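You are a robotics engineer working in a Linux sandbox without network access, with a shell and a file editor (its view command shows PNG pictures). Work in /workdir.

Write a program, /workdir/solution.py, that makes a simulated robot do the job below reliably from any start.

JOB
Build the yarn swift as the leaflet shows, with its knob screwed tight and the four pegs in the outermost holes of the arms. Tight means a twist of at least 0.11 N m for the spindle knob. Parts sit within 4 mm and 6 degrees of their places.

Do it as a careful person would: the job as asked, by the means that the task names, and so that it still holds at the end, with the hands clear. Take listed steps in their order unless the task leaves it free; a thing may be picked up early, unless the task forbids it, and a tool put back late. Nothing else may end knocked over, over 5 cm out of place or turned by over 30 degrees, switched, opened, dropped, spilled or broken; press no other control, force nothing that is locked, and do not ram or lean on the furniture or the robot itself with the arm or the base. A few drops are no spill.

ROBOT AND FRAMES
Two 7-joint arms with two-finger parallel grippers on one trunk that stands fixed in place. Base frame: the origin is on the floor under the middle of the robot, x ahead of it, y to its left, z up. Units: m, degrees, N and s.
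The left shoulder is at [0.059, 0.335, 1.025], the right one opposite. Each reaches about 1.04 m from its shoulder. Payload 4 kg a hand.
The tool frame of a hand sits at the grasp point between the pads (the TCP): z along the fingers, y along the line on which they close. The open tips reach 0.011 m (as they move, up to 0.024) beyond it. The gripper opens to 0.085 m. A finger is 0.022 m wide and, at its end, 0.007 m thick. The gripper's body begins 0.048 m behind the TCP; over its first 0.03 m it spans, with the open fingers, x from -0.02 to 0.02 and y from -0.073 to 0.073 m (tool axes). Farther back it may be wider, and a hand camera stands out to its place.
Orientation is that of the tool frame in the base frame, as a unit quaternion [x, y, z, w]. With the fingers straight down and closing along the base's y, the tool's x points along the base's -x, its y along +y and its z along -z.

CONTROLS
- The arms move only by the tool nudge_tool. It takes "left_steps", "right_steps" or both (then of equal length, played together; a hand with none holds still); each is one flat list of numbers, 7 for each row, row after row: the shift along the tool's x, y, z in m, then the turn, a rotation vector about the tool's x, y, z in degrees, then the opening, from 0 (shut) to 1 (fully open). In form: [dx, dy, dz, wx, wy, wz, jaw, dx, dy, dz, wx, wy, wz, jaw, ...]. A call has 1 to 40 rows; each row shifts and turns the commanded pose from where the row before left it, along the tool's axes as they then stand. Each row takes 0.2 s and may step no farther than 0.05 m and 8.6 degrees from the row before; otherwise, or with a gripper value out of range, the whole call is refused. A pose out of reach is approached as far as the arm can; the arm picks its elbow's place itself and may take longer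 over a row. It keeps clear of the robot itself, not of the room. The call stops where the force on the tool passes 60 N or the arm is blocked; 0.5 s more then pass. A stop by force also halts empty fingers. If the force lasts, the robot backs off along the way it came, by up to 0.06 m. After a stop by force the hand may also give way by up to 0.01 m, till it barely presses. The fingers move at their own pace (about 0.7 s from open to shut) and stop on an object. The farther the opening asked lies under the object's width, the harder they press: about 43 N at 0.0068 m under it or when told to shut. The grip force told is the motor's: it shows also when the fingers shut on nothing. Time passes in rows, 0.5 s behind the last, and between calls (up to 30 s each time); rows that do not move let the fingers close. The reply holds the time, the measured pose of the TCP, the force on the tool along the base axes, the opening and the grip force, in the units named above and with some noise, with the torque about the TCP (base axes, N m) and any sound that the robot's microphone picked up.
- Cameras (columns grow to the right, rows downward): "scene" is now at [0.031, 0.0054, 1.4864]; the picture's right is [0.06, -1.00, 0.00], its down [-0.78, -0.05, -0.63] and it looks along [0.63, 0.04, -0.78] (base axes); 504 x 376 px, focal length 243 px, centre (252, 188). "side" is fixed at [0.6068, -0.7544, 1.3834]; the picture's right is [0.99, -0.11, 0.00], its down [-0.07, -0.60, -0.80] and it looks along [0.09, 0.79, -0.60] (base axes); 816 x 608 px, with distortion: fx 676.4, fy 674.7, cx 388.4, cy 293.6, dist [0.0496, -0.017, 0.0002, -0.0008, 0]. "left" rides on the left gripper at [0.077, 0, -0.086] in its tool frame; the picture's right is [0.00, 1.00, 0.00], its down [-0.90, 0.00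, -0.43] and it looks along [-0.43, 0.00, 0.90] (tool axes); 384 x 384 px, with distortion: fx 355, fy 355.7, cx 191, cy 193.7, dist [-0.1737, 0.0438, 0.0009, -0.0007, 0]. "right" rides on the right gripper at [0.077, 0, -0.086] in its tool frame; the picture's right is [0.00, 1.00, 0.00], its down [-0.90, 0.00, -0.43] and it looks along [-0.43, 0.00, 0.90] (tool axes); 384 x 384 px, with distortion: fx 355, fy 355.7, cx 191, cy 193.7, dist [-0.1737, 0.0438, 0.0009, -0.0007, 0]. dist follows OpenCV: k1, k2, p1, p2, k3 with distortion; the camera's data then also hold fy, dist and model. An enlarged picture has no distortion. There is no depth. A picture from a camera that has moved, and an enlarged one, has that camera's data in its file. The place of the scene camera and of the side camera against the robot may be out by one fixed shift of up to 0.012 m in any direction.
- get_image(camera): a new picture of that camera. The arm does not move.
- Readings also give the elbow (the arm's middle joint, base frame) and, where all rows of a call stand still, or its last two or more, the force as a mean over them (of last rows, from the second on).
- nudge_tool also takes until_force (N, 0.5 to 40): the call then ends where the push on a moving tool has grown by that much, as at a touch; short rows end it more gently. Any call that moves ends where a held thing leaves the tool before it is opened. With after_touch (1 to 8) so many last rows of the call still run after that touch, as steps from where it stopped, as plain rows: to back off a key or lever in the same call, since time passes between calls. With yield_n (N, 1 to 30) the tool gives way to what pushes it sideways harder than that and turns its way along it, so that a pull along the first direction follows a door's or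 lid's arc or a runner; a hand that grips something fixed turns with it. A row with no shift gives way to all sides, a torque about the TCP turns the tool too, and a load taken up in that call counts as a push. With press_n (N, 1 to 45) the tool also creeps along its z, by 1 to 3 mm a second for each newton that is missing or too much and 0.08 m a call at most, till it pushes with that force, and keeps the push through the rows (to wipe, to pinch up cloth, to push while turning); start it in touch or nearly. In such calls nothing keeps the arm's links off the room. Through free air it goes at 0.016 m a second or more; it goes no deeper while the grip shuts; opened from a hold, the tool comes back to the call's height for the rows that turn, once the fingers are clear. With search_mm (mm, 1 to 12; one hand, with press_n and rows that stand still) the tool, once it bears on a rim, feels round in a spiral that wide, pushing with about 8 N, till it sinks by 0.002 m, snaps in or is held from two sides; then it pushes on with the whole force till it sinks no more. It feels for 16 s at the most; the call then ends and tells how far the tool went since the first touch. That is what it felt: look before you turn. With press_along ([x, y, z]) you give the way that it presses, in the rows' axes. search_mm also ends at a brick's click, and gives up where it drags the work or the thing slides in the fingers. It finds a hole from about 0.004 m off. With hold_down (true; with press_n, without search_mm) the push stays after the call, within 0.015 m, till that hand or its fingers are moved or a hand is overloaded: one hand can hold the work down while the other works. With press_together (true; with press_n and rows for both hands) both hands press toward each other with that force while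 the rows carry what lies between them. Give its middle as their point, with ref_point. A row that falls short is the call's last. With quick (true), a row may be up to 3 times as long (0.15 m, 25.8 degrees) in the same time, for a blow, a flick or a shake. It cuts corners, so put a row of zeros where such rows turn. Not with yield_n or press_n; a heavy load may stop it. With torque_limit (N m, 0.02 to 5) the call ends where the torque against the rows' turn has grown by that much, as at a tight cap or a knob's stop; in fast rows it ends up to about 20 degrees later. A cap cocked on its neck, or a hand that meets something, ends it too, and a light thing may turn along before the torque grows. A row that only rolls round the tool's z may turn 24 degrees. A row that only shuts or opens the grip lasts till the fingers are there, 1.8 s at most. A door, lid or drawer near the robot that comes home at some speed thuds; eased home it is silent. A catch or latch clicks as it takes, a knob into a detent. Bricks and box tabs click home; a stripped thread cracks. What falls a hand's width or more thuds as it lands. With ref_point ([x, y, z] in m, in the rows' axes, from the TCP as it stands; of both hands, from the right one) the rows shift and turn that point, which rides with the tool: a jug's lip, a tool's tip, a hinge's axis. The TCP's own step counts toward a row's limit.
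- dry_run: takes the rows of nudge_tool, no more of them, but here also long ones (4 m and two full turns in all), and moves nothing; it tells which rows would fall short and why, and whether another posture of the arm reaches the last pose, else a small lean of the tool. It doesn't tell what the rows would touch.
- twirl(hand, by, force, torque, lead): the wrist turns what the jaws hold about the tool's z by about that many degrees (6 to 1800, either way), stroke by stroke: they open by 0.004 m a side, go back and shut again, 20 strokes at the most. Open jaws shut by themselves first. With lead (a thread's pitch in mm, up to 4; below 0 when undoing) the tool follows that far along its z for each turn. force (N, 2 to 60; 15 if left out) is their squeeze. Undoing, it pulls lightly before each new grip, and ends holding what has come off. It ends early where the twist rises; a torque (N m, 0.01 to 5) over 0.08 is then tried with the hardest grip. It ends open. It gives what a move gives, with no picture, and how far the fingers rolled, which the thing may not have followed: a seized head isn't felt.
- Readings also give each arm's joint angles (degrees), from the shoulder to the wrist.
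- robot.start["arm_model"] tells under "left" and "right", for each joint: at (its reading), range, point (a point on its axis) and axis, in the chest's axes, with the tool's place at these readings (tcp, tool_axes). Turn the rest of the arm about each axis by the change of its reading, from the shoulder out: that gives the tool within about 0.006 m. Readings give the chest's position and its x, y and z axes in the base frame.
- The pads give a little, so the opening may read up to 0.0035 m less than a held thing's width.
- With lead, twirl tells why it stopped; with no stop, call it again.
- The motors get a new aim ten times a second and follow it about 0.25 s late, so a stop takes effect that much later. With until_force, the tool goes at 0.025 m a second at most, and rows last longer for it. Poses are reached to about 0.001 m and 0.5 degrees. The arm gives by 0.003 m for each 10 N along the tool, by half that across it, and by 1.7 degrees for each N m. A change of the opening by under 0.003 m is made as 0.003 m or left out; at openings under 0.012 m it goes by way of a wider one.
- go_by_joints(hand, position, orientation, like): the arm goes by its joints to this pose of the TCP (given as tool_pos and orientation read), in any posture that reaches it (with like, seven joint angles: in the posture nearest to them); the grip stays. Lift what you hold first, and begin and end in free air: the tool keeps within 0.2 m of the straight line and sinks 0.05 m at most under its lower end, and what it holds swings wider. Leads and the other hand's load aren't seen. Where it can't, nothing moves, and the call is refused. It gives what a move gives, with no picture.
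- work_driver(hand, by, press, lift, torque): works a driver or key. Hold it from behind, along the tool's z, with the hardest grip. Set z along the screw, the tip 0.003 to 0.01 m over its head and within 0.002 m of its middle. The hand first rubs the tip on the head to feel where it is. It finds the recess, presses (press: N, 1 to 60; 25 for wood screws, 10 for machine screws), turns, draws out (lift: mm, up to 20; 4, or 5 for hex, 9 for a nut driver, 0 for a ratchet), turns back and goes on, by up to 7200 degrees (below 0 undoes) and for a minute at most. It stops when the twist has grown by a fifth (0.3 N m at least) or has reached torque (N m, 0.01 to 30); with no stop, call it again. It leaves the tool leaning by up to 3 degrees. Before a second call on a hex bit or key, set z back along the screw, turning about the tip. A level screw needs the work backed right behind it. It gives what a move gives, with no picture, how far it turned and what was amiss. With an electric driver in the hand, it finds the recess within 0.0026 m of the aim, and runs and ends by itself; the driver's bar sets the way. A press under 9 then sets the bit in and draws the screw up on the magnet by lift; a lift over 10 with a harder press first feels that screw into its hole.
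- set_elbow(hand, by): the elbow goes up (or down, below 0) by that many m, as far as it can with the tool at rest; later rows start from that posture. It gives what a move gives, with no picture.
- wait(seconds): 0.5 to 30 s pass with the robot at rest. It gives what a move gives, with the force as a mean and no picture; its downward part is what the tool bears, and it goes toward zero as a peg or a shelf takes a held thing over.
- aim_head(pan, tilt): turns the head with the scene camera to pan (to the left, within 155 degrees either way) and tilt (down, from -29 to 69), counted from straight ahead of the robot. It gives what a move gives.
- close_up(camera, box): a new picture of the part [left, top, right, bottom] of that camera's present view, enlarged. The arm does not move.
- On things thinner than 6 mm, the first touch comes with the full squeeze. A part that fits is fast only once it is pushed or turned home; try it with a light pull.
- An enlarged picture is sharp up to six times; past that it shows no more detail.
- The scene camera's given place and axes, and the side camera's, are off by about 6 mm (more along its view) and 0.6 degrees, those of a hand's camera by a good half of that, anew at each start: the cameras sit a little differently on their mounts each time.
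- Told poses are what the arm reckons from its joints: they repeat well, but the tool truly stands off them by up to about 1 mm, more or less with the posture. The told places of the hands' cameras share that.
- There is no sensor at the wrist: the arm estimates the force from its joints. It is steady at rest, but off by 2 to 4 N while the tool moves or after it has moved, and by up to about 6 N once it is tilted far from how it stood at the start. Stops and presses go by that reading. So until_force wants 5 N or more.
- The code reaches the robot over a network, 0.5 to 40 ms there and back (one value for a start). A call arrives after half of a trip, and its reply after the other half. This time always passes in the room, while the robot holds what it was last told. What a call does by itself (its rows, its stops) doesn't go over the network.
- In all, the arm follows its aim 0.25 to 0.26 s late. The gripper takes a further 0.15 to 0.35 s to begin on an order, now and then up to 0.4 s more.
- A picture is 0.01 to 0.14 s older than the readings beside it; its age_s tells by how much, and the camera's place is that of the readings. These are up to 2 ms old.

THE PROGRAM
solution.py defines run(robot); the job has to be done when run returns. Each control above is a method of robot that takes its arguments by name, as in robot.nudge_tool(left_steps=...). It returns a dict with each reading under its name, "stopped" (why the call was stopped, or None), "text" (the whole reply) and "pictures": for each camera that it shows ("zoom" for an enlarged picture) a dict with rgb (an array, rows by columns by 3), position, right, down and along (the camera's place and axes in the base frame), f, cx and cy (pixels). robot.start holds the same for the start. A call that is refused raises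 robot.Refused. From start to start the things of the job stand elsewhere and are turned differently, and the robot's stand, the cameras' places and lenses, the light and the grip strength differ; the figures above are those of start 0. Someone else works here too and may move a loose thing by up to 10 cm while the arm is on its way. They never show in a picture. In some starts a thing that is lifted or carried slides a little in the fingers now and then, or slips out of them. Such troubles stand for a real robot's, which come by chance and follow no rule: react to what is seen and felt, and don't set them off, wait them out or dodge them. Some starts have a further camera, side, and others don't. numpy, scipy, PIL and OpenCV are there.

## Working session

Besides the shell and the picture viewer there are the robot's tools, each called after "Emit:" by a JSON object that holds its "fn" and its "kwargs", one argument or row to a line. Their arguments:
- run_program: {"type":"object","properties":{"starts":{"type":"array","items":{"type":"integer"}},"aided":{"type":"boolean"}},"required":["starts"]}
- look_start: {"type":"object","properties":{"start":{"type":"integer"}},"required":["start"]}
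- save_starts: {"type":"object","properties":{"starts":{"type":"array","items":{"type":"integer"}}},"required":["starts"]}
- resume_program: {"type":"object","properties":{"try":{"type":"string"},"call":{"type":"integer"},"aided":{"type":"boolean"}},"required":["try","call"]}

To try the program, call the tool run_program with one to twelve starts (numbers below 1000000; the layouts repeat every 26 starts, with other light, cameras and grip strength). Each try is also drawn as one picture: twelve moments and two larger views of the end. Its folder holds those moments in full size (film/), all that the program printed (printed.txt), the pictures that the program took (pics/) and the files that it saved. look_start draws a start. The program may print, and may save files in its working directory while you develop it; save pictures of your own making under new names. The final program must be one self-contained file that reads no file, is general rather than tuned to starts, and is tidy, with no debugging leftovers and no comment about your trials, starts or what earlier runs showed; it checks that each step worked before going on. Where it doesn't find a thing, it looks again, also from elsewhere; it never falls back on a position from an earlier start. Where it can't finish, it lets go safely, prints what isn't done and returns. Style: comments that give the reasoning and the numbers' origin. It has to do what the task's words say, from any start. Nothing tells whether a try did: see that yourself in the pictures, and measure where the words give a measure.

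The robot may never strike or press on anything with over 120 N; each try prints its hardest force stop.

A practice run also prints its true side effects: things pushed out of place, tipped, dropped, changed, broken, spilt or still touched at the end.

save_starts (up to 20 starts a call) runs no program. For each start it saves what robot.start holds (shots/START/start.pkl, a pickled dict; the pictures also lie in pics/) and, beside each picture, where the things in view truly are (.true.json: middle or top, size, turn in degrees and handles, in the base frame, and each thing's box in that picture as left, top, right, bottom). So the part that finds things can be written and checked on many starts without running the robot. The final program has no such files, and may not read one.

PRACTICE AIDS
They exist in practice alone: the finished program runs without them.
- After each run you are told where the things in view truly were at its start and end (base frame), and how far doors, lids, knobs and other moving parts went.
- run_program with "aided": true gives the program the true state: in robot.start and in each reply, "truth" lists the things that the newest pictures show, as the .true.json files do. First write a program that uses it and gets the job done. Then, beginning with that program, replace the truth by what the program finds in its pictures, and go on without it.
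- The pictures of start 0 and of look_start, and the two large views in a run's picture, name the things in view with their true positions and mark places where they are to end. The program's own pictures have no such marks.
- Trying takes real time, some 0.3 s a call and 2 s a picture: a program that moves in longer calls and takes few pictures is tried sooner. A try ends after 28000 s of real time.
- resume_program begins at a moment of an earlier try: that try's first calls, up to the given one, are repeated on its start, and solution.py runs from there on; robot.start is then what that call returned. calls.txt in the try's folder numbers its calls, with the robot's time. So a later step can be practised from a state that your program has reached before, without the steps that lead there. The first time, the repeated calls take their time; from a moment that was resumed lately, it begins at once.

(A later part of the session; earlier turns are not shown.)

```bash
cd /workdir; wc -l src/*.py; cat src/a_parts.py
```

```text
  333 src/a_parts.py
  293 src/b_vision.py
  190 src/c_hand.py
  138 src/d_table.py
  397 src/e_handler.py
  343 src/f_builder.py
 1694 total
"""Builds the yarn swift in the order of its leaflet.

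Spindle foot, cross foot, spacer, washer, arm with its notch up, arm with its notch down, washer,
knob, four pegs. Every part goes through the same round: find it by its colour from above, fit a
model of its edges to closer pictures, grip it where the hand has room, measure how it lies in the
fingers, and measure its place on the swift with the same camera, so that the camera's errors
cancel. Lengths are in metres and angles in degrees.
"""
import functools
import itertools

import cv2
import numpy as np
from scipy.spatial.transform import Rotation

X, Y, Z = np.eye(3)
TABLE = 0.74    # the height of the table top, measured by touch
BOARD = 0.006    # thickness of the two boards that the parts are laid out on


class Trouble(Exception):
    """A step did not work out; it may be tried again."""


# ---------------------------------------------------------------------------------- geometry

def turn(vector):
    return Rotation.from_rotvec(vector, degrees=True).as_matrix()


def turn_vector(matrix):
    return Rotation.from_matrix(matrix).as_rotvec(degrees=True)


def norm(vectors):
    return np.linalg.norm(vectors, axis=-1)


def unit(vectors):
    return vectors / (norm(vectors)[..., None] + 1e-12)


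def wrap(angle, period):
    return (angle + period / 2) % period - period / 2


def bearing(vector):
    return np.degrees(np.arctan2(vector[1], vector[0]))


def heading(angle):
    return turn(angle * Z) @ X


def between(a, b):
    """The shortest turn that takes direction a to direction b."""
    axis = np.cross(a, b)
    return turn(unit(axis) * np.degrees(np.arctan2(norm(axis), a @ b)))


def tool_axes(azimuth, lean):
    """Fingers down, the camera's side facing azimuth, the fingertips leaning that way by lean."""
    return turn(azimuth * Z) @ turn(-lean * Y) @ np.diag([1.0, -1.0, -1.0])


class Pose:
    """A place p and axes R (as columns)."""

    def __init__(self, p, R=np.eye(3)):
        self.p, self.R = np.array(p, float), R

    def __mul__(self, other):
        return Pose(self.outer(other.p), self.R @ other.R)

    def inverse(self):
        return Pose(-self.p @ self.R, self.R.T)

    def outer(self, points):
        return np.asarray(points) @ self.R.T + self.p

    def inner(self, points):
        return (np.asarray(points) - self.p) @ self.R

    def shifted(self, by):
        return Pose(self.p + by, self.R)

    def turned(self, matrix, about):
        return Pose(about + matrix @ (self.p - about), matrix @ self.R)


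def blend(a, b, share):
    """The pose part of the way from a to b."""
    return Pose(a.p + share * (b.p - a.p), a.R @ turn(share * turn_vector(a.R.T @ b.R)))


def lattice(low, high, pitch):
    axes = [np.linspace(a, b, int(np.ceil((b - a) / pitch)) + 1) for a, b in zip(low, high)]
    return np.stack(np.meshgrid(*axes, indexing='ij'), -1).reshape(-1, len(axes))


# ------------------------------------------------------------------------------ edge models
# An edge sample is a row: point (3), tangent (3), whether it shows (0 or 1), and which side is
# the brighter one (+1 or -1, or 0 where that depends on the background).

def line(a, b, count, shows=True, side=0):
    a, b = np.array(a, float), np.array(b, float)
    points = a + (np.arange(count)[:, None] + 0.5) / count * (b - a)
    return np.column_stack([points, np.tile([*unit(b - a), shows, side], (count, 1))])


def spokes(count):
    angles = (np.arange(count) + 0.5) * 2 * np.pi / count
    return np.column_stack([np.cos(angles), np.sin(angles), np.zeros(count)])


def circle(centre, radius, count, shows=True):
    out = spokes(count)
    return np.column_stack([centre + radius * out, np.cross(Z, out), np.ones(count) * shows,
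                            np.zeros(count)])


def rim(eye, height, up, radius, fillet, count):
    """The rim at the upper (up = 1) or lower end of a cylinder round the z axis.

    A sharp rim shows unless both of its faces look away. A rounded one shows only as an outline,
    which lies one fillet radius off the fillet's centre line, square to the line of sight.
    """
    out = spokes(count)
    edges = circle((height - up * fillet) * Z, radius - fillet, count)
    sight = eye - edges[:, :3]
    cap, wall = up * sight[:, 2] > 0, (sight * out).sum(1) > fillet
    edges[:, 6] = cap != wall if fillet else cap | wall
    across = unit(np.cross(edges[:, 3:6], sight))
    edges[:, :3] += fillet * across * np.sign(across @ (up * Z) + (across * out).sum(1))[:, None]
    return edges


def bore(eye, x, low, high, radius, count):
    """Both mouths of a hole along z; the far one as far as it shows through the near one."""
    near, far = (high, low) if eye[2] > low else (low, high)
    mouth, back = circle([x, 0, near], radius, count), circle([x, 0, far], radius, count)
    through = back[:, :3] + (eye - back[:, :3]) * (near - far) / (eye[2] - far)
    back[:, 6] = norm(through[:, :2] - [x, 0]) < radius
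    mouth[:, 6] = not low < eye[2] < high
    return np.vstack([mouth, back])


def flanks(eye, low, high, radius, count):
    """The two straight outlines of a cylinder round the z axis."""
    distance = max(norm(eye[:2]), radius)
    half = np.degrees(np.arccos(radius / distance))
    feet = [radius * heading(bearing(eye) + s * half) for s in (1, -1)]
    return np.vstack([line(f + low * Z, f + high * Z, count, half > 20) for f in feet])


def placed(edges, pose):
    return np.column_stack([pose.outer(edges[:, :3]), edges[:, 3:6] @ pose.R.T, edges[:, 6:]])


# ------------------------------------------------------------------------------------ parts
# The sizes are those of the kit, measured in close pictures and by the gripper's opening.

class Bar:
    """A wooden bar: x along it, z toward the open side of the half lap in its middle."""
    tenon = 0.0

    def __init__(self, name, colour, length, width, height, holes=()):
        self.name, self.colour, self.holes = name, colour, holes
        self.length, self.width, self.height = length, width, height
        self.half = np.array([length, width, height]) / 2
        self.body = lattice(-self.half, self.half, 0.006)

    def edges(self, eye):
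        a, b, c = self.half
        up = 1 if eye[2] > 0 else -1
        edges = []
        for s in (1, -1):
            # Where a side face is in sight, the outline is that face's far edge.
            level = -up if s * eye[1] > b else up
            for end in (1, -1):
                edges.append(line([end * (b + 0.002), s * b, level * c],
                                  [end * (a - 0.002), s * b, level * c], int(a / 0.005)))
            middle = min(level * c, 0)
            edges.append(line([0.003 - b, s * b, middle], [b - 0.003, s * b, middle], 6))
            level = -up if s * eye[0] > a else up
            edges.append(line([s * a, 0.003 - b, level * c], [s * a, b - 0.003, level * c], 10))
            # The lap's shoulder, or the seam behind it: both are darker toward the middle.
            lap = s * (b + 0.0005)
            edges.append(line([lap, 0.003 - b, up * c], [lap, b - 0.003, up * c], 10 + 4 * up,
                              side=-s * up))
        for x in self.holes:    # a peg's hole of 10 mm, or the spindle's of 9.4 mm in the lap
            edges.append(bore(eye, x, -c, c, 0.005, 16) if x else bore(eye, x, -c, 0, 0.0047, 32))
        return np.vstack(edges)


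class Round:
    """A turned part: z along its axis, upward as it is built in."""

    def __init__(self, name, colour, width, height, bore=0.0, fillet=0.0, tenon=0.0):
        self.name, self.colour, self.width, self.height = name, colour, width, height
        self.bore, self.fillet, self.tenon = bore, fillet, tenon
        self.half = np.array([width, width, height]) / 2
        levels = lattice([-height / 2], [height / 2], 0.006) * Z
        disc = np.vstack([spokes(20), spokes(8) / 2, 0 * Z]) * width / 2
        self.body = (levels[:, None] + disc).reshape(-1, 3)

    def edges(self, eye):
        radius, _, c = self.half
        edges = [rim(eye, c, 1, radius, self.fillet, 48), rim(eye, -c, -1, radius, 0, 48),
                 flanks(eye, -c, c - self.fillet, radius, int(self.height / 0.004))]
        if self.bore:    # its mouths are chamfered by 0.6 mm
            edges += [bore(eye, 0, 0.0006 - c, c - 0.0006, self.bore, 20),
                      circle(np.sign(eye[2]) * c * Z, self.bore + 0.0006, 20, abs(eye[2]) > c)]
        if self.tenon:    # from steeply above, the shoulder hides it
            edges.append(flanks(eye, -c - self.tenon, -c - 0.004, 0.0045, 12))
            edges[-1][:, 6] *= eye[2] < 0.8 * norm(eye[:2])
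        return np.vstack(edges)


class Tip:
    """The spindle's end: a flat of 6.2 mm, chamfered out to the 8 mm thread."""

    @staticmethod
    def edges(eye):
        return np.vstack([circle(0 * Z, 0.0031, 32), rim(eye, -0.002, 1, 0.004, 0.0002, 32)])


FOOT = Bar('spindle foot', 'dark wood', 0.26, 0.036, 0.024)
CROSS = Bar('cross foot', 'dark wood', 0.26, 0.036, 0.024, holes=(0,))
ARM = Bar('arm', 'light wood', 0.34, 0.030, 0.018,
          holes=(0, 0.095, -0.095, 0.125, -0.125, 0.155, -0.155))
RACK = Bar('peg rack', 'light wood', 0.21, 0.030, 0.017)
UNSEEN = Bar('whatever a fingertip has met', None, 0.022, 0.007, 0.002)
SPACER = Round('spacer', 'dark wood', 0.034, 0.030, bore=0.0046)
WASHER = Round('washer', 'white', 0.032, 0.006, bore=0.0046)
KNOB = Round('knob', 'black', 0.030, 0.022, fillet=0.004)
PEG = Round('peg', 'purple', 0.016, 0.074, fillet=0.0036, tenon=0.016)
SPINDLE = 0.086    # the spindle's tip over the middle of its foot
KIT = {FOOT: 1, CROSS: 1, ARM: 2, SPACER: 1, WASHER: 2, KNOB: 1, PEG: 4}
FOOT.body = np.vstack([FOOT.body, lattice([-0.003, -0.003, 0], [0.003, 0.003, SPINDLE], 0.006)])
PEG.body = np.vstack([PEG.body, lattice([-0.003, -0.003, -0.053], [0.003, 0.003, -0.041], 0.006)])


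class Part:
    """A part as last seen. Its trust is the share of its edges that the picture bore out."""

    def __init__(self, kind, pose, trust=1.0):
        self.kind, self.pose, self.trust = kind, pose, trust

    @property
    def points(self):
        return self.pose.outer(self.kind.body)

    @property
    def yaw(self):
        return bearing(self.pose.R[:, 0])

    @property
    def flipped(self):
        return isinstance(self.kind, Bar) and self.pose.R[2, 2] < 0

    @property
    def tilt(self):
        return np.degrees(np.arccos(min(abs(self.pose.R[2, 2]), 1)))

    def levelled(self):
        """The same, standing or lying level if it is within the error of measuring from that."""
        axis = self.pose.R[:, 2]
        level = between(axis, unit(axis * (Z if self.tilt < 45 else X + Y)))
        slight = norm(turn_vector(level)) < min(6, np.degrees(0.003 / self.kind.half.max()))
        return Part(self.kind, self.pose.turned(level, self.pose.p), self.trust) if slight else self


# ---------------------------------------------------------------------------------- gripper

CAMERA = Pose([0.077, 0, -0.086], turn(-25.5 * Y) @ turn(90 * Z))    # as stated, in the tool frame
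WIDEST = 0.085
LET_GO = 0.016    # by how much the fingers open to let go of a part


def reach(opening):
    """How far the fingertips stand out beyond the TCP. They swing on links of 57 mm."""
    return 0.024 - 0.0572 + np.sqrt(0.0572 ** 2 - (opening / 2 - 0.006) ** 2)


def finger_boxes(opening):
    """Pad, its backing and the links of both fingers, as (low corner, high corner)."""
    w, e = opening / 2, reach(opening)
    one = np.array([[[-0.011, w, e - 0.0375], [0.011, w + 0.007, e]],
                    [[-0.011, w + 0.004, e - 0.0375], [0.011, w + 0.014, e - 0.009]],
                    [[-0.02, w, e - 0.075], [0.02, w + 0.031, e - 0.036]]])
    return np.vstack([one, np.sort(one * [1, -1, 1], axis=1)])


# The gripper's body, the wrist with the box on its back, and the camera.
BODY_BOXES = np.array([[[-0.02, -0.073, -0.078], [0.02, 0.073, -0.048]],
                       [[-0.04, -0.066, -0.10], [0.04, 0.066, -0.07]],
                       [[-0.065, -0.05, -0.30], [0.06, 0.05, -0.10]],
                       [[0.05, -0.024, -0.125], [0.10, 0.024, -0.075]]])


def gripper_boxes(*openings):
    return np.vstack([*map(finger_boxes, openings), BODY_BOXES])


def lowest(tool, boxes):
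    """The height of the lowest corner of boxes that ride on the tool."""
    return tool.p[2] + (boxes * tool.R[2]).min(1).sum(1).min()


def clearance(frame, boxes, points):
    """How near boxes that ride on a frame come to the points."""
    q = frame.inner(points)
    q = q[norm(q - q.clip(boxes.min((0, 1)), boxes.max((0, 1)))) < 0.03]
    return norm(q - q.clip(boxes[:, :1], boxes[:, 1:])).min(initial=0.03)


def pad_edges(opening):
    """What the hand's own camera sees of the pads: the grey side of each, and its far outline."""
    e = reach(opening)
    root, tip = e - 0.0375, e - 0.0037    # the rounded corners hide the last 3.7 mm
    edges = []
    for s in (1, -1):
        face, inner, outer = s * (opening / 2 + np.array([0, 0.00155, 0.0066]))
        a, b = inner + s * 0.0008, outer - s * 0.0008
        edges += [line([0.011, inner, e - 0.007], [0.011, inner, root + 0.002], 20, side=s),
                  line([0.011, outer, e - 0.02], [0.011, outer, root + 0.004], 10, side=-s),
                  line([0.011, a, tip], [0.011, b, tip], 12),
                  line([0.011, a, root], [0.011, b, root], 8, side=s),
                  line([-0.011, face, e - 0.007], [-0.011, face, root + 0.001], 20, side=-s),
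                  line([-0.011, face + s * 0.0005, root], [-0.011, face + s * 0.003, root], 8,
                       side=-s)]
    return np.vstack(edges)
```

```bash
cd /workdir; cat src/b_vision.py
```

```text
# ----------------------------------------------------------------------------------- vision

# Colours as (log G, log R/G, log B/G) less those of the table top in the same picture, which
# takes out exposure and colour cast. They are medians over many pictures; second entries are the
# same surface in shade. Brightness scatters four to five times as much as hue.
COLOURS = [('table', (0, 0, 0)), ('table', (-0.45, 0, 0)),
           ('floor', (-0.45, 0.11, 0.03)),
           ('light wood', (-0.25, 0.17, -0.23)), ('light wood', (-0.55, 0.2, -0.28)),
           ('dark wood', (-1.0, 0.27, -0.14)), ('dark wood', (-1.45, 0.22, -0.08)),
           ('white', (0.15, -0.07, 0.13)), ('white', (-0.15, -0.07, 0.13)),
           ('purple', (-0.85, 0.39, 0.7)), ('purple', (-1.4, 0.33, 0.6)),
           ('board', (-0.85, -0.13, 0.21)),
           ('black', (-1.4, -0.07, 0.19))]
COLOUR_SCATTER = np.array([0.22, 0.045, 0.06])
# Nearer than this is the robot's own base; farther, the leaflet, whose pictures pass for any part but a peg.
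NEAREST, FARTHEST = 0.49, 0.88


class View:
    """An undistorted picture from a hand's camera, with that camera's place."""

    def __init__(self, picture, tool, mount, opening, held=None):
        self.rgb = picture['rgb'].astype(np.float32)
        self.focal = picture['f']
        self.centre = np.array([picture['cx'], picture['cy']]) - 0.5
        self.size = np.array(self.rgb.shape[1::-1])
        self.tool, self.camera, self.opening, self.held = tool, tool * mount, opening, held
        self.labels = self.white = None
        self.screens = []    # further parts that are known to stand in the way of the eye

    def project(self, points):
        q = self.camera.inner(points)
        return self.focal * q[..., :2] / np.maximum(q[..., 2:], 1e-3) + self.centre

    def framed(self, points, margin=3):
        pixels = self.project(points)
        return ((pixels > margin) & (pixels < self.size - 1 - margin)).all(-1)

    def shows(self, part):
        return np.mean(self.framed(part.points) & ~self.hidden(part.points)) > 0.9

    def overlaps(self, part, other):
        """Whether the middle of part lies on other in this picture."""
        return norm(self.project(other.points) - self.project(part.pose.p)).min() < 6

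    def hidden(self, points, by_held=True):
        """Which points lie behind the fingers, behind what they hold or behind a screen."""
        blocks = [(self.tool, low - 0.0005, high + 0.0005)
                  for low, high in finger_boxes(self.opening)]
        blocks += [(part.pose, -part.kind.half, part.kind.half) for part in self.screens]
        if self.held and by_held:
            half = self.held.kind.half + 0.001
            blocks.append((self.tool * self.held.pose, -half, half))
        result = np.zeros(len(points), bool)
        for frame, low, high in blocks:
            eye = frame.inner(self.camera.p)
            sight = frame.inner(points) - eye + 1e-9
            a, b = (low - eye) / sight, (high - eye) / sight
            enters, leaves = np.minimum(a, b).max(1), np.maximum(a, b).min(1)
            result |= (enters < np.minimum(leaves, 1)) & (leaves > 0)
        return result

    def mask(self, colour):
        """The pixels that show the given colour; for None, those not covered by the fingers."""
        if self.labels is None:
            grid = np.indices(self.rgb.shape[:2]).reshape(2, -1).T[:, ::-1]
            rays = np.column_stack([(grid - self.centre) / self.focal, np.ones(len(grid))])
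            free = ~self.hidden(self.camera.outer(rays)).reshape(self.rgb.shape[:2])
            self.free = cv2.erode(free.astype(np.uint8), np.ones((5, 5))) > 0
            red, green, blue = np.log(cv2.GaussianBlur(self.rgb, (0, 0), 0.7) + 4).transpose(2, 0, 1)
            tone = np.dstack([green, red - green, blue - green])
            if self.white is None:    # from high above, the table makes up most of the brighter half
                self.white = np.median(tone[self.free & (green > np.median(green[self.free]))], 0)
            self.labels = np.argmin([norm((tone - self.white - c) / COLOUR_SCATTER) for _, c in COLOURS], 0)
        wanted = np.array([colour in (name, None) for name, _ in COLOURS])
        return (wanted[self.labels] & self.free).astype(np.float32)

    def coloured(self, part):
        """The share of a part's place in this picture that has the part's colour."""
        points = part.points[self.framed(part.points) & ~self.hidden(part.points)]
        column, row = np.rint(self.project(points)).astype(int).T
        return self.mask(part.kind.colour)[row, column].sum() / max(len(points), 1)

    def from_above(self, image, plane, pitch, shape):
        """Resamples an image of this view onto a grid that starts at the origin of plane."""
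        local = self.camera.inverse() * plane
        lens = np.array([[self.focal, 0, self.centre[0]], [0, self.focal, self.centre[1]], Z])
        warp = lens @ np.column_stack([local.R[:, :2] * pitch, local.p])
        return cv2.warpPerspective(image, warp, shape, flags=cv2.INTER_LINEAR | cv2.WARP_INVERSE_MAP)

    def across(self, edges, span):
        """Edge strength along each sample's normal, in half pixels from -span to span."""
        pixels = self.project(edges[:, :3])
        along = unit(self.project(edges[:, :3] + 1e-4 * edges[:, 3:6]) - pixels)
        normal = along[:, ::-1] * [1, -1]
        steps = np.arange(-span - 1, span + 1.1, 0.5)
        profile = 0
        for aside in (-1.5, 0, 1.5):
            q = np.float32((pixels + aside * along)[:, None] + steps[:, None] * normal[:, None])
            profile += cv2.remap(self.rgb, q[..., 0], q[..., 1], cv2.INTER_CUBIC,
                                 borderMode=cv2.BORDER_REPLICATE) / 3
        change = profile[:, 4:] - profile[:, :-4]
        level = (profile[:, 4:] + profile[:, :-4]).mean(2) / 2
        side = edges[:, 7:]
        strength = np.where(side == 0, norm(change) / np.sqrt(3), change.mean(2) * side).clip(0)
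        return pixels, normal, strength, strength / (level + 20)


def fit(views, model, scatter, usable):
    """Fits a model's edges to pictures.

    model(x, view) gives the edge samples for the parameters x, which are expected within about
    scatter of zero; usable(points, view) tells which samples are in sight. Returns x and the
    support: the share of samples that end on a clear edge.
    """
    scatter = np.array(scatter, float)
    random = np.random.default_rng(0)
    u = np.zeros(len(scatter))    # x in units of scatter
    for search in (1.0, 0.25, 0, 0):
        samples, slopes, slack = [], [], []
        for view in views:
            edges = model(u * scatter, view)
            keep = (edges[:, 6] > 0) & view.framed(edges[:, :3]) & usable(edges[:, :3], view)
            if keep.any():
                pixels, normal, *_ = view.across(edges[keep], 0)
                moved = [view.project(model(u * scatter + step, view)[keep, :3]) - pixels
                         for step in 0.01 * np.diag(scatter)]
                # A sample that jumps has changed over from one edge to another, and tells nothing.
                slopes.append(100 * ((np.array(moved) * normal).sum(2) * (norm(moved) < 1)).T)
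                samples.append((view, edges[keep]))
                # Rims are polygons and corners a little rounded: 0.25 mm of slack, or a pixel.
                slack.append(np.maximum(1, 0.00025 * view.focal / norm(edges[keep, :3] - view.camera.p)))
        if sum(map(len, slack)) < 16:
            return u * scatter, 0.0
        slopes, slack = np.vstack(slopes), np.concatenate(slack)
        sway = np.percentile(norm(slopes), 80)
        span = int(np.clip(3 * search * sway, 3 * slack.max() + 1, 80))
        strength, contrast = map(np.vstack, zip(*[v.across(e, span)[2:] for v, e in samples]))
        step = best_step(contrast, slopes, u, search, sway, random) if search else 0 * u
        offsets, clear = nearest_edges(strength, contrast, slopes @ step, slack)
        for _ in range(6):    # least squares in which stray edges lose their weight
            weight = clear * (2 / slack / (1 + (1.5 * (offsets - slopes @ step) / slack) ** 2)) ** 2
            step = np.linalg.solve(slopes.T * weight @ slopes + np.eye(len(u)),
                                   slopes.T @ (weight * offsets) - u)
        u = u + step
    return u * scatter, np.mean((abs(offsets - slopes @ step) < slack) & (clear > 0.25))


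def best_step(contrast, slopes, u, search, sway, random):
    """A random search, from coarse to fine, for the step that puts most samples on edges."""
    count, width = contrast.shape
    best = np.zeros((1, len(u)))
    for spread in search * 1.3 * 0.45 ** np.arange(5):
        score = cv2.GaussianBlur(np.float32(contrast.clip(0, 0.25)), (0, 1),
                                 max(1.5, 0.3 * spread * sway))
        score = np.pad(score / (score.max() + 1e-6), ((0, 0), (1, 1)))
        tries = best[random.integers(len(best), size=1200)]
        tries = np.vstack([best, tries + spread * random.standard_normal(tries.shape)])
        columns = np.rint(2 * tries @ slopes.T + (width + 1) / 2).astype(int).clip(0, width + 1)
        merit = score[np.arange(count), columns].mean(1) - 0.004 * ((u + tries) ** 2).sum(1)
        best = tries[np.argsort(-merit)[:20]]
    return best[0]


def nearest_edges(strength, contrast, expected, slack):
    """For each sample, where the strong edge next to its expected offset lies, and how clear."""
    rows, last = np.arange(len(strength)), strength.shape[1] - 1
    offsets = (np.arange(last + 1) - last / 2) / 2
    peaks = np.zeros_like(strength)
    peaks[:, 1:-1] = strength[:, 1:-1] * (strength[:, 1:-1] >= np.maximum(strength[:, :-2], strength[:, 2:]))
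    near = np.exp(-0.5 * ((offsets - expected[:, None]) / (1.5 * slack[:, None])) ** 2)
    at = (peaks * near).argmax(1).clip(1, last - 1)
    a, b, c = (strength[rows, at + i] for i in (-1, 0, 1))
    fraction = ((c - a) / np.maximum(2 * b - a - c, 1e-6)).clip(-1, 1) / 4
    return offsets[at] + fraction, (contrast[rows, at] / 0.15).clip(0, 1) ** 2


def fit_part(views, part, shift, tilt, frame=np.eye(3), pivot=None, held=False):
    """A part's pose made exact. It may have been out by shift along the axes of frame, and by tilt
    round them at the pivot. A held part's pose is in the tool frame."""
    def pose(x):
        about = part.pose.p if pivot is None else pivot
        return part.pose.turned(turn(frame @ x[3:]), about).shifted(frame @ x[:3])

    def model(x, view):
        place = view.tool * pose(x) if held else pose(x)
        return placed(part.kind.edges(place.inner(view.camera.p)), place)

    scatter = np.concatenate([np.ones(3) * shift, np.ones(3) * tilt])
    x, support = fit(views, model, scatter, lambda points, view: ~view.hidden(points, not held))
    return Part(part.kind, pose(x), support)


def refit(views, part, shift=0.003):
    """Fits a part that is at rest, and keeps a bar that lies flat so."""
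    tilt = 0.01 if isinstance(part.kind, Bar) and part.tilt < 0.1 else 2
    return fit_part(views, part, shift, [tilt, tilt, 1.5])


def settle(views, part):
    """Fits a part that may have been dropped or pushed about: it may lean on something, lie on its
    side, or lie higher than the table, which is nearer along the line of sight."""
    best = refit(views, part, 0.004)
    if best.trust > 0.75 and part.tilt < 45:
        return best
    postures = [part.pose.R]
    if part.kind is PEG and part.tilt > 45:
        postures.append(part.pose.R @ turn(180 * X))
    elif part.kind in (SPACER, WASHER, KNOB):
        postures += [turn(tilt * way) for tilt, count in ((20, 6), (50, 12), (90, 12)) for way in spokes(count)]
    sight = between(Z, unit(views[0].camera.p - part.pose.p))
    for axes in postures:
        rough = fit_part(views, Part(part.kind, Pose(part.pose.p, axes)), [0.004, 0.004, 0.015], 6, sight)
        best = max(best, rough, key=lambda found: found.trust + 0.05 * (found.tilt < 6))
    sunk = max(TABLE - best.points[:, 2].min(), 0)    # depth is what one picture tells worst
    return Part(part.kind, best.pose.shifted(sight[:, 2] * sunk / sight[2, 2]), best.trust)


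def fit_mount(views):
    """Where the camera truly sits on the hand, from how the finger pads look to it.

    It may be some 3 mm and 0.3 degrees off its stated place, and each opening 0.2 mm off its reading.
    """
    def mount(x):
        return Pose(CAMERA.p + x[:3], turn(x[3:6]) @ CAMERA.R)

    def model(x, view):
        pads = pad_edges(view.opening + x[6 + views.index(view)])
        return placed(pads, view.camera * mount(x).inverse())

    x, support = fit(views, model, [0.003] * 3 + [0.3] * 3 + [0.0002] * len(views),
                     lambda points, view: True)
    return mount(x), support


def patches(view, colour, heights, length, width, yaws):
    """Centres and yaws of footprints of one size that have this colour at all the heights."""
    pitch = min(0.003, width / 8)
    count = int(0.66 / pitch)
    inner = (round(length / pitch) | 1, round(width / pitch) | 1)
    outer = (inner[0] + 6, inner[1] + 6)
    share = np.prod(inner) / np.prod(outer)
    image = np.dstack([view.mask(colour), view.mask(None)])
    found = []
    for yaw in yaws:
        plane = Pose(view.camera.p * (X + Y), turn(yaw * Z)) * Pose(-pitch * count / 2 * (X + Y))
        plan = np.min([view.from_above(image, plane.shifted(h * Z), pitch, (count, count))
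                       for h in heights], 0)
        inside, whole = cv2.blur(plan, inner), cv2.blur(plan, outer)
        around = (whole[..., 0] - share * inside[..., 0]) / (1 - share)
        # Filled with the colour and with little of it around; what is out of sight counts half.
        score = (inside[..., 0] + (1 - inside[..., 1]) / 2 - around) * (inside[..., 1] > 0.6)
        rows, columns = np.nonzero((score > 0.5) & (score >= cv2.dilate(score, np.ones((7, 7)))))
        found += [(score[r, c], plane.outer([c * pitch, r * pitch, 0]), yaw)
                  for r, c in zip(rows, columns)]
    kept = []
    for _, centre, yaw in sorted(found, key=lambda f: -f[0]):
        room = np.array([length, width]) * 0.75
        if not any((abs(Pose(c, turn(y * Z)).inner(centre)[:2]) < room).all() for c, y in kept):
            kept.append((centre, yaw))
    return kept


def find_bars(view, choices, enlarge):
    """The bars that a view from high above shows. Which of the choices (kind, roll) each one is
    shows only in an enlarged picture of its lap."""
    model = choices[0][0]
    found = []
    for centre, yaw in patches(view, model.colour, (TABLE + 0.008, TABLE + model.height),
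                               model.length, model.width, range(0, 180, 3)):
        guess = Pose(centre + (TABLE + 0.004 + model.height / 2) * Z, turn(yaw * Z))
        lap = enlarge(guess.outer([[-0.04, 0, 0], [0.04, 0, 0]]))
        fits = [refit([view, lap], Part(kind, guess * Pose(0 * Z, turn(roll * X))), 0.004)
                for kind, roll in choices]
        bar = max(fits, key=lambda bar: refit([lap], bar, 0.001).trust)
        found.append(bar if bar.trust > 0.6 else settle([view, lap], bar))
    return found


def spot_rounds(view, kind):
    """Rough guesses at the turned parts of one kind that a view from high above shows."""
    # Pegs stand in their rack, washers lie on posts, the others on a board or on the table.
    bottom = TABLE + (0.022 if kind is PEG else 0.014 if kind is WASHER else 0.003)
    side = 0.85 * kind.width    # a square of about the circle's area
    spots = patches(view, kind.colour, (bottom + 0.003, bottom + kind.height - 0.003), side, side, [0])
    poses = [Pose(centre + (bottom + kind.height / 2) * Z) for centre, _ in spots]
    if kind is PEG:    # only a peg looks quite different when it has fallen over
        lying = patches(view, kind.colour, [TABLE + 0.011], kind.height, kind.width, range(0, 180, 6))
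        poses += [Pose(centre + (TABLE + 0.011) * Z, turn(yaw * Z) @ turn(90 * Y)) for centre, yaw in lying]
    return [Part(kind, pose) for pose in poses
            if NEAREST < pose.p[0] and (pose.p[0] < FARTHEST or kind is PEG)]
```

```bash
cd /workdir; cat src/c_hand.py src/d_table.py
```

```text
# ------------------------------------------------------------------------------------ hands

class Hand:
    """One arm: its readings, its aim, its camera and what it holds.

    The arm rounds its aim to whole millimetres and half degrees, and rows to 0.1 mm and 0.1
    degrees. So the aim is kept track of here, row by row, and moves end on the millimetre grid.
    """

    def __init__(self, robot, name):
        self.robot, self.name = robot, name
        self.side = 1 if name == 'left' else -1
        chest = Pose(robot.start['chest position'], np.transpose(robot.start['chest axes']))
        model = robot.start['arm_model'][name]
        shoulder, elbow, wrist = np.array(model['point'])[[1, 3, 5]]
        self.shoulder = chest.outer(shoulder)
        self.upper, self.lower = norm(elbow - shoulder), norm(wrist - elbow)
        self.wrist = -norm(model['tcp'] - wrist) * Z
        self.home = Pose([0.58, self.side * 0.4, TABLE + 0.29], tool_axes(0, 25))
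        self.lens = robot.start['pictures'][name]
        self.mount, self.white, self.held, self.jaw = CAMERA, None, None, 1.0
        self.exact = False    # whether the aim is known exactly; a stop blurs it by about 0.1 degrees
        self.read(robot.start)

    def read(self, reply):
        """Takes in a reply. After a stop the arm's aim is the pose that it has reached."""
        def reading(key):
            return np.array(reply[f'{self.name}_{key}'])

        self.pose = Pose(reading('tool_pos'), Rotation.from_quat(reading('orientation')).as_matrix())
        self.opening, self.joints = float(reading('opening')), reading('joint angles')
        self.stopped = reply.get('stopped')
        self.aim = self.pose
        if self.held and self.opening < self.held.kind.width - 0.004:
            self.held = None
            raise Trouble('it slipped out of the fingers')

    def call(self, control, **arguments):
        try:
            return getattr(self.robot, control)(**arguments)
        except self.robot.Refused as refusal:
            raise Trouble(f'{control} was refused: {refusal}') from None

    def swing(self, goal, like):
        """Goes to a pose by the joints, which also sets the aim exactly. If the arm won't, rows still do."""
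        goal = Pose(goal.p.round(3), goal.R)
        try:
            reply = self.call('go_by_joints', hand=self.name, position=goal.p.tolist(), like=list(map(float, like)),
                              orientation=Rotation.from_matrix(goal.R).as_quat().tolist())
        except Trouble:
            return
        self.read(reply)
        if self.stopped:
            raise Trouble(self.stopped)
        self.aim, self.exact = goal, True

    def rows(self, way, step, most_turn):
        """The rows that lead through some poses, each with the aim after it."""
        rows, aim = [], self.aim
        for goal in way:
            begin, goal = aim, Pose(goal.p.round(3), goal.R)
            angle = norm(turn_vector(begin.R.T @ goal.R))
            count = int(max(norm(goal.p - begin.p) / step, angle / most_turn)) + 1
            for i in range(count):
                change = aim.inverse() * blend(begin, goal, (i + 1) / count)
                shift, roll = change.p.round(4), turn_vector(change.R).round(1)
                aim = aim * Pose(shift, turn(roll))
                rows.append(([*shift, *roll, self.jaw], aim))
        return rows

    def steps(self, rows):
        return {f'{self.name}_steps': [float(value) for row, _ in rows for value in row]}

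    def move(self, *way, step=0.035, **options):
        """Goes through some poses and comes to rest. With options, tells whether nothing stopped it."""
        rows, begin = self.rows([*way, way[-1], way[-1]], step, 7), self.aim.p
        for first in range(0, len(rows), 40):
            batch = rows[first:first + 40]
            self.exact, exact = False, self.exact
            self.read(self.call('nudge_tool', **self.steps(batch), **options))
            if self.stopped and options:
                return False
            if self.stopped or norm(self.pose.p - batch[-1][1].p) > 0.008:
                raise Trouble(self.stopped or f'the {self.name} hand fell short of its aim')
            self.aim = batch[-1][1]
            self.exact = exact and norm(self.aim.p - begin) < 0.1    # 0.3 degrees of doubt make 0.5 mm
        return True

    def feel(self, goal, step=0.004):
        """Moves till it is there or touches something. The force reading is out by up to 4 N."""
        return self.move(goal, step=step, until_force=6)

    def search(self):
        """Feels round under a light push till what is held sinks, and follows it till it bears again."""
        self.exact = False
        self.read(self.call('nudge_tool', **self.steps([([0] * 7, self.aim)] * 2), press_n=4, search_mm=2,
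                            press_along=(-Z @ self.pose.R).tolist()))

    def rise(self, by):
        self.move(self.aim.shifted(by * Z), step=0.02)

    def back_out(self):
        """Lifts a part off the swift slowly: an arm that rocks back with a jerk throws its pegs out."""
        self.move(self.aim.shifted(0.02 * Z), step=0.002)

    def grip(self, opening):
        self.jaw = min(opening / WIDEST, 1.0)
        aim = self.aim
        self.read(self.call('nudge_tool', **self.steps([([0] * 6 + [self.jaw], aim)])))
        if self.stopped:
            self.exact = False
        else:
            self.aim = aim

    def clamp(self, kind, opening=0.0):
        self.grip(opening)
        if abs(self.opening - kind.width) > 0.003:
            raise Trouble('the fingers did not close on it')

    def release(self):
        width, self.held = self.held.kind.width, None
        self.grip(width + LET_GO)

    def twirl(self, **options):
        self.held, self.exact = None, False
        self.read(self.call('twirl', hand=self.name, **options))
        self.jaw = min(self.opening / WIDEST, 1.0)

    def strain(self, tool):
        """How awkward a pose is: 0 when easy, infinite when it or the air just over it is out of reach.
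        The wrist bends by 117 degrees at most, and rolls by 175, part of which the arm's own turn uses up."""
        span = tool.outer(self.wrist) + 0.04 * Z - self.shoulder
        stretch = norm(span) / (self.upper + self.lower)
        azimuth = abs(bearing(np.cross(Z, tool.R[:, 1])))
        if not 0.3 < stretch < 0.98 or azimuth > 100:
            return np.inf
        sag = np.arccos((span @ span + self.lower ** 2 - self.upper ** 2) / (2 * norm(span) * self.lower))
        forearm = np.cos(sag) * unit(span) + np.sin(sag) * unit(np.cross(span, np.cross(span, Z)))
        if forearm @ tool.R[:, 2] < np.cos(np.radians(112)):
            return np.inf
        return 30 * max(stretch - 0.9, 0) + azimuth / 90

    def can_reach(self, *way):
        reply = self.call('dry_run', **self.steps(self.rows(way, 1.0, 120)))
        return 'every row is in reach' in reply['text']

    def picture(self, box):
        picture = self.call('close_up', camera=self.name, box=[int(v) for v in box])['pictures']['zoom']
        return View(picture, self.pose, self.mount, self.opening, self.held)

    def look(self, points=None, margin=0.012):
        """A view of everything, or enlarged round some points. Past six times it gains nothing."""
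        full = len(self.lens['rgb'])
        if points is None:
            return self.picture([0, 0, full, full])
        q = (self.pose * self.mount).inner(points).reshape(-1, 3)
        flat = (q[:, :2] / q[:, 2:].clip(0.01)).clip(-0.7, 0.7)
        pixels = self.lens['f'] * flat * (1 + self.lens['dist'][0] * norm(flat)[:, None] ** 2)
        pixels = (pixels + [self.lens['cx'], self.lens['cy']]).clip(0, full)
        size = np.ptp(pixels, axis=0).max() + 2 * margin * self.lens['f'] / q[:, 2].mean()
        size = int(np.clip(size, full / 6, full))
        left, top = ((pixels.min(0) + pixels.max(0) - size) / 2).clip(0, full - size).astype(int)
        return self.picture([left, top, left + size, top + size])

    def calibrate(self):
        """Finds the camera's true place on the hand from the pads at two openings."""
        self.mount, views = CAMERA, []
        for opening in (0.05, 0.02):
            self.grip(opening)
            views.append(self.picture(np.array([1, 2, 5, 6]) * len(self.lens['rgb']) / 6))
        self.grip(WIDEST)
        self.mount, support = fit_mount(views)
        return support > 0.7

    def check_hold(self, *earlier, insist=True):
        """Measures how the held part lies in the fingers. The pads leave it free only to slide
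        between them and to turn about the line on which they close. Returns the view."""
        view = self.look(self.pose.outer(self.held.points), 0.008)
        pitch = 1.5 if self.held.kind is WASHER else 4    # a washer's pitch hardly shows from above
        for views, slack in (([view, *earlier], 1), ([view], 1), ([view], 3)):
            held = fit_part(views, self.held, np.array([2, 0.3, 2]) * slack / 1000,
                            [0.3, pitch * slack, 0.3], pivot=0 * Z, held=True)
            if held.trust > 0.6:
                self.held = held
                return view
        if insist:
            raise Trouble('it does not lie in the fingers as it should')
        return view


# ------------------------------------------------------------------------------------ table

MIDDLE = np.array([0.635, -0.03, TABLE])    # both hands reach this, the right one with upright fingers
LOWER_ARM, TOP = 4, 7    # where the lower arm and the knob come in the list of built parts
SWEEP = ARM.half[0] + 0.02    # the radius that the turning arms need
MAP, MAP_PITCH, MAP_SHAPE = Pose([0.4, -0.7, TABLE]), 0.005, (120, 280)


def cells(points):
    """The rows and columns of the map of the table in which points lie."""
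    column, row = np.rint(MAP.inner(points)[:, :2] / MAP_PITCH).astype(int).clip(0, np.subtract(MAP_SHAPE, 1)).T
    return row, column


def distances(points):
    """How far each cell of the map is from the nearest of the points."""
    empty = np.ones(MAP_SHAPE[::-1], np.uint8)
    empty[cells(points)] = 0
    return MAP_PITCH * cv2.distanceTransform(empty, cv2.DIST_L2, 5)


class Table:
    """What is known of the table: loose parts, built ones, other things in the way, and where it is bare."""

    def __init__(self):
        self.loose, self.built, self.fixtures, self.felt = [], [], [], []
        self.bare = np.zeros(MAP_SHAPE[::-1], np.float32)

    def obstacles(self, but=()):
        """Points on all that is known. The hands come from above, so the air under a thing counts too."""
        parts = self.loose + self.built + self.fixtures + self.felt
        points = np.vstack([np.empty((0, 3))] + [part.points for part in parts if part not in but])
        points = np.vstack([points - drop * Z for drop in (0, 0.025, 0.05, 0.075)])
        return points[points[:, 2] > TABLE]

    @property
    def arms(self):
        return [part for part in self.built if part.kind is ARM]

    @property
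    def feet(self):
        return self.built[:2]

    @property
    def skew(self):
        """How far the arms are turned from where the leaflet shows them, halfway between the feet."""
        return wrap(self.arms[0].yaw - self.built[0].yaw - 45, 180)

    def wanted(self, kind):
        return KIT[kind] - sum(part.kind is kind for part in self.built)

    def take_stock(self, view, enlarge, sought):
        """Brings the list of loose parts up to date, with a closer look at the kind that is sought.

        Of each kind it keeps as many as are still to be built in, the most trusted ones; a part that is
        no longer where it was loses trust.
        """
        def piece_of(part, others):
            return any(view.overlaps(part, other) for other in others
                       if other.kind.colour == part.kind.colour)

        def note(part):
            if part.trust > 0.55 and view.coloured(part) > 0.4 and not piece_of(part, self.built + fresh):
                fresh.append(part.levelled())

        # The table's grain passes for light wood in places; parts of that colour are known anyway.
        wood = view.mask('table') + view.mask('light wood')
        self.bare = np.maximum(self.bare, view.from_above(wood, MAP, MAP_PITCH, MAP_SHAPE))
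        fresh = []
        for choices in (((FOOT, 0), (CROSS, 180)), ((ARM, 0), (ARM, 180))):
            if any(self.wanted(kind) for kind, _ in choices):
                for bar in find_bars(view, choices, enlarge):
                    note(bar)
        for kind in filter(self.wanted, (SPACER, WASHER, KNOB, PEG)):
            # Most likely a part is where it was; seen aslant, a standing peg could pass for a lying one.
            for part in self.loose:
                if part.kind is kind and view.shows(part) and refit([view], part, 0.001).trust > 0.7:
                    note(refit([enlarge(part.points) if kind is sought else view], part))
            new = [settle([enlarge(guess.points)], guess) if kind is sought else refit([view], guess)
                   for guess in spot_rounds(view, kind) if not piece_of(guess, self.built + fresh)]
            for part in sorted(new, key=lambda part: -part.trust):
                note(part)
        old = [Part(part.kind, part.pose, part.trust * (0.4 if view.shows(part) else 1))
               for part in self.loose if not piece_of(part, fresh)]
        ranked = sorted(fresh + old, key=lambda part: -part.trust)
        self.loose = [part for kind in KIT
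                      for part in [p for p in ranked if p.kind is kind][:self.wanted(kind)]]

    def note_rack(self):
        """The rack is known by the row of pegs that stands in it."""
        pegs = np.array(sorted(part.pose.p.tolist() for part in self.loose if part.kind is PEG))
        if len(pegs) > 1:
            middle = [*pegs.mean(0)[:2], TABLE + BOARD + RACK.half[2]]
            self.fixtures.append(Part(RACK, Pose(middle, turn(bearing(pegs[-1] - pegs[0]) * Z))))

    def free_spots(self, footprint, radius, but):
        """The spots in easy reach, from the middle outward, where a footprint lies on bare table and 25 mm
        from everything, and nothing tall stands within the radius, once the parts but are gone."""
        things = self.obstacles(but)
        bare = cv2.medianBlur(np.uint8(self.bare > 0.5), 5) > 0
        room = (bare | (distances(np.vstack([part.points for part in but])) < 0.02)) & (distances(things) > 0.025)
        spots = MIDDLE + lattice([-0.09, -0.46, 0], [0.12, 0.52, 0], MAP_PITCH)
        spots = spots[distances(things[things[:, 2] > TABLE + 0.05])[cells(spots)] > radius]
        for offset in footprint:
            spots = spots[room[cells(spots + offset)]]
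        return spots[np.argsort(norm(spots - MIDDLE))]

    def better_site(self, first=None):
        """The shift that takes the swift's feet up to 60 mm clear of the loose parts round them, above all
        of the given one, and otherwise keeps the swift in the middle."""
        def merit(shift):
            way = np.linspace(0.25, 1, 4)[:, None, None] * shift
            gaps = [away[cells((part.points - way).reshape(-1, 3))].mean() * (3 if part is first else 1)
                    for part in near]
            return sum(gaps) - 0.5 * norm(hub + shift - MIDDLE)

        hub = self.built[0].pose.p * (X + Y) + TABLE * Z
        near = [part for part in self.loose if norm(part.pose.p - hub) < SWEEP or part is first]
        soles = np.vstack([foot.points for foot in self.feet])
        away = distances(soles).clip(0, 0.06)
        away[away == 0] = -0.5    # a foot would push the part along
        # A foot may stand out over the table's near edge, as long as the hub keeps 80 mm from it.
        shifts = self.free_spots(soles[soles[:, 0] > hub[0] - 0.06][::7] - hub, SWEEP, self.built + near) - hub
        return max([0 * Z, *shifts[(norm(shifts) < 0.11) & (hub[0] + shifts[:, 0] > NEAREST + 0.09)]], key=merit)

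    def move_swift(self, shift, angle=0.0, first=0):
        """Shifts the built parts, and turns them about the spindle from the given one upward."""
        for part in self.built:
            part.pose = part.pose.shifted(shift)
        for part in self.built[first:]:
            part.pose = part.pose.turned(turn(angle * Z), self.built[0].pose.p)

    def spin_arms(self, expected, found):
        """Takes note that the arms have spun, from where a point on them was expected and found."""
        hub = self.built[0].pose.p
        self.move_swift(0 * Z, wrap(bearing(found - hub) - bearing(expected - hub), 360), LOWER_ARM)
```

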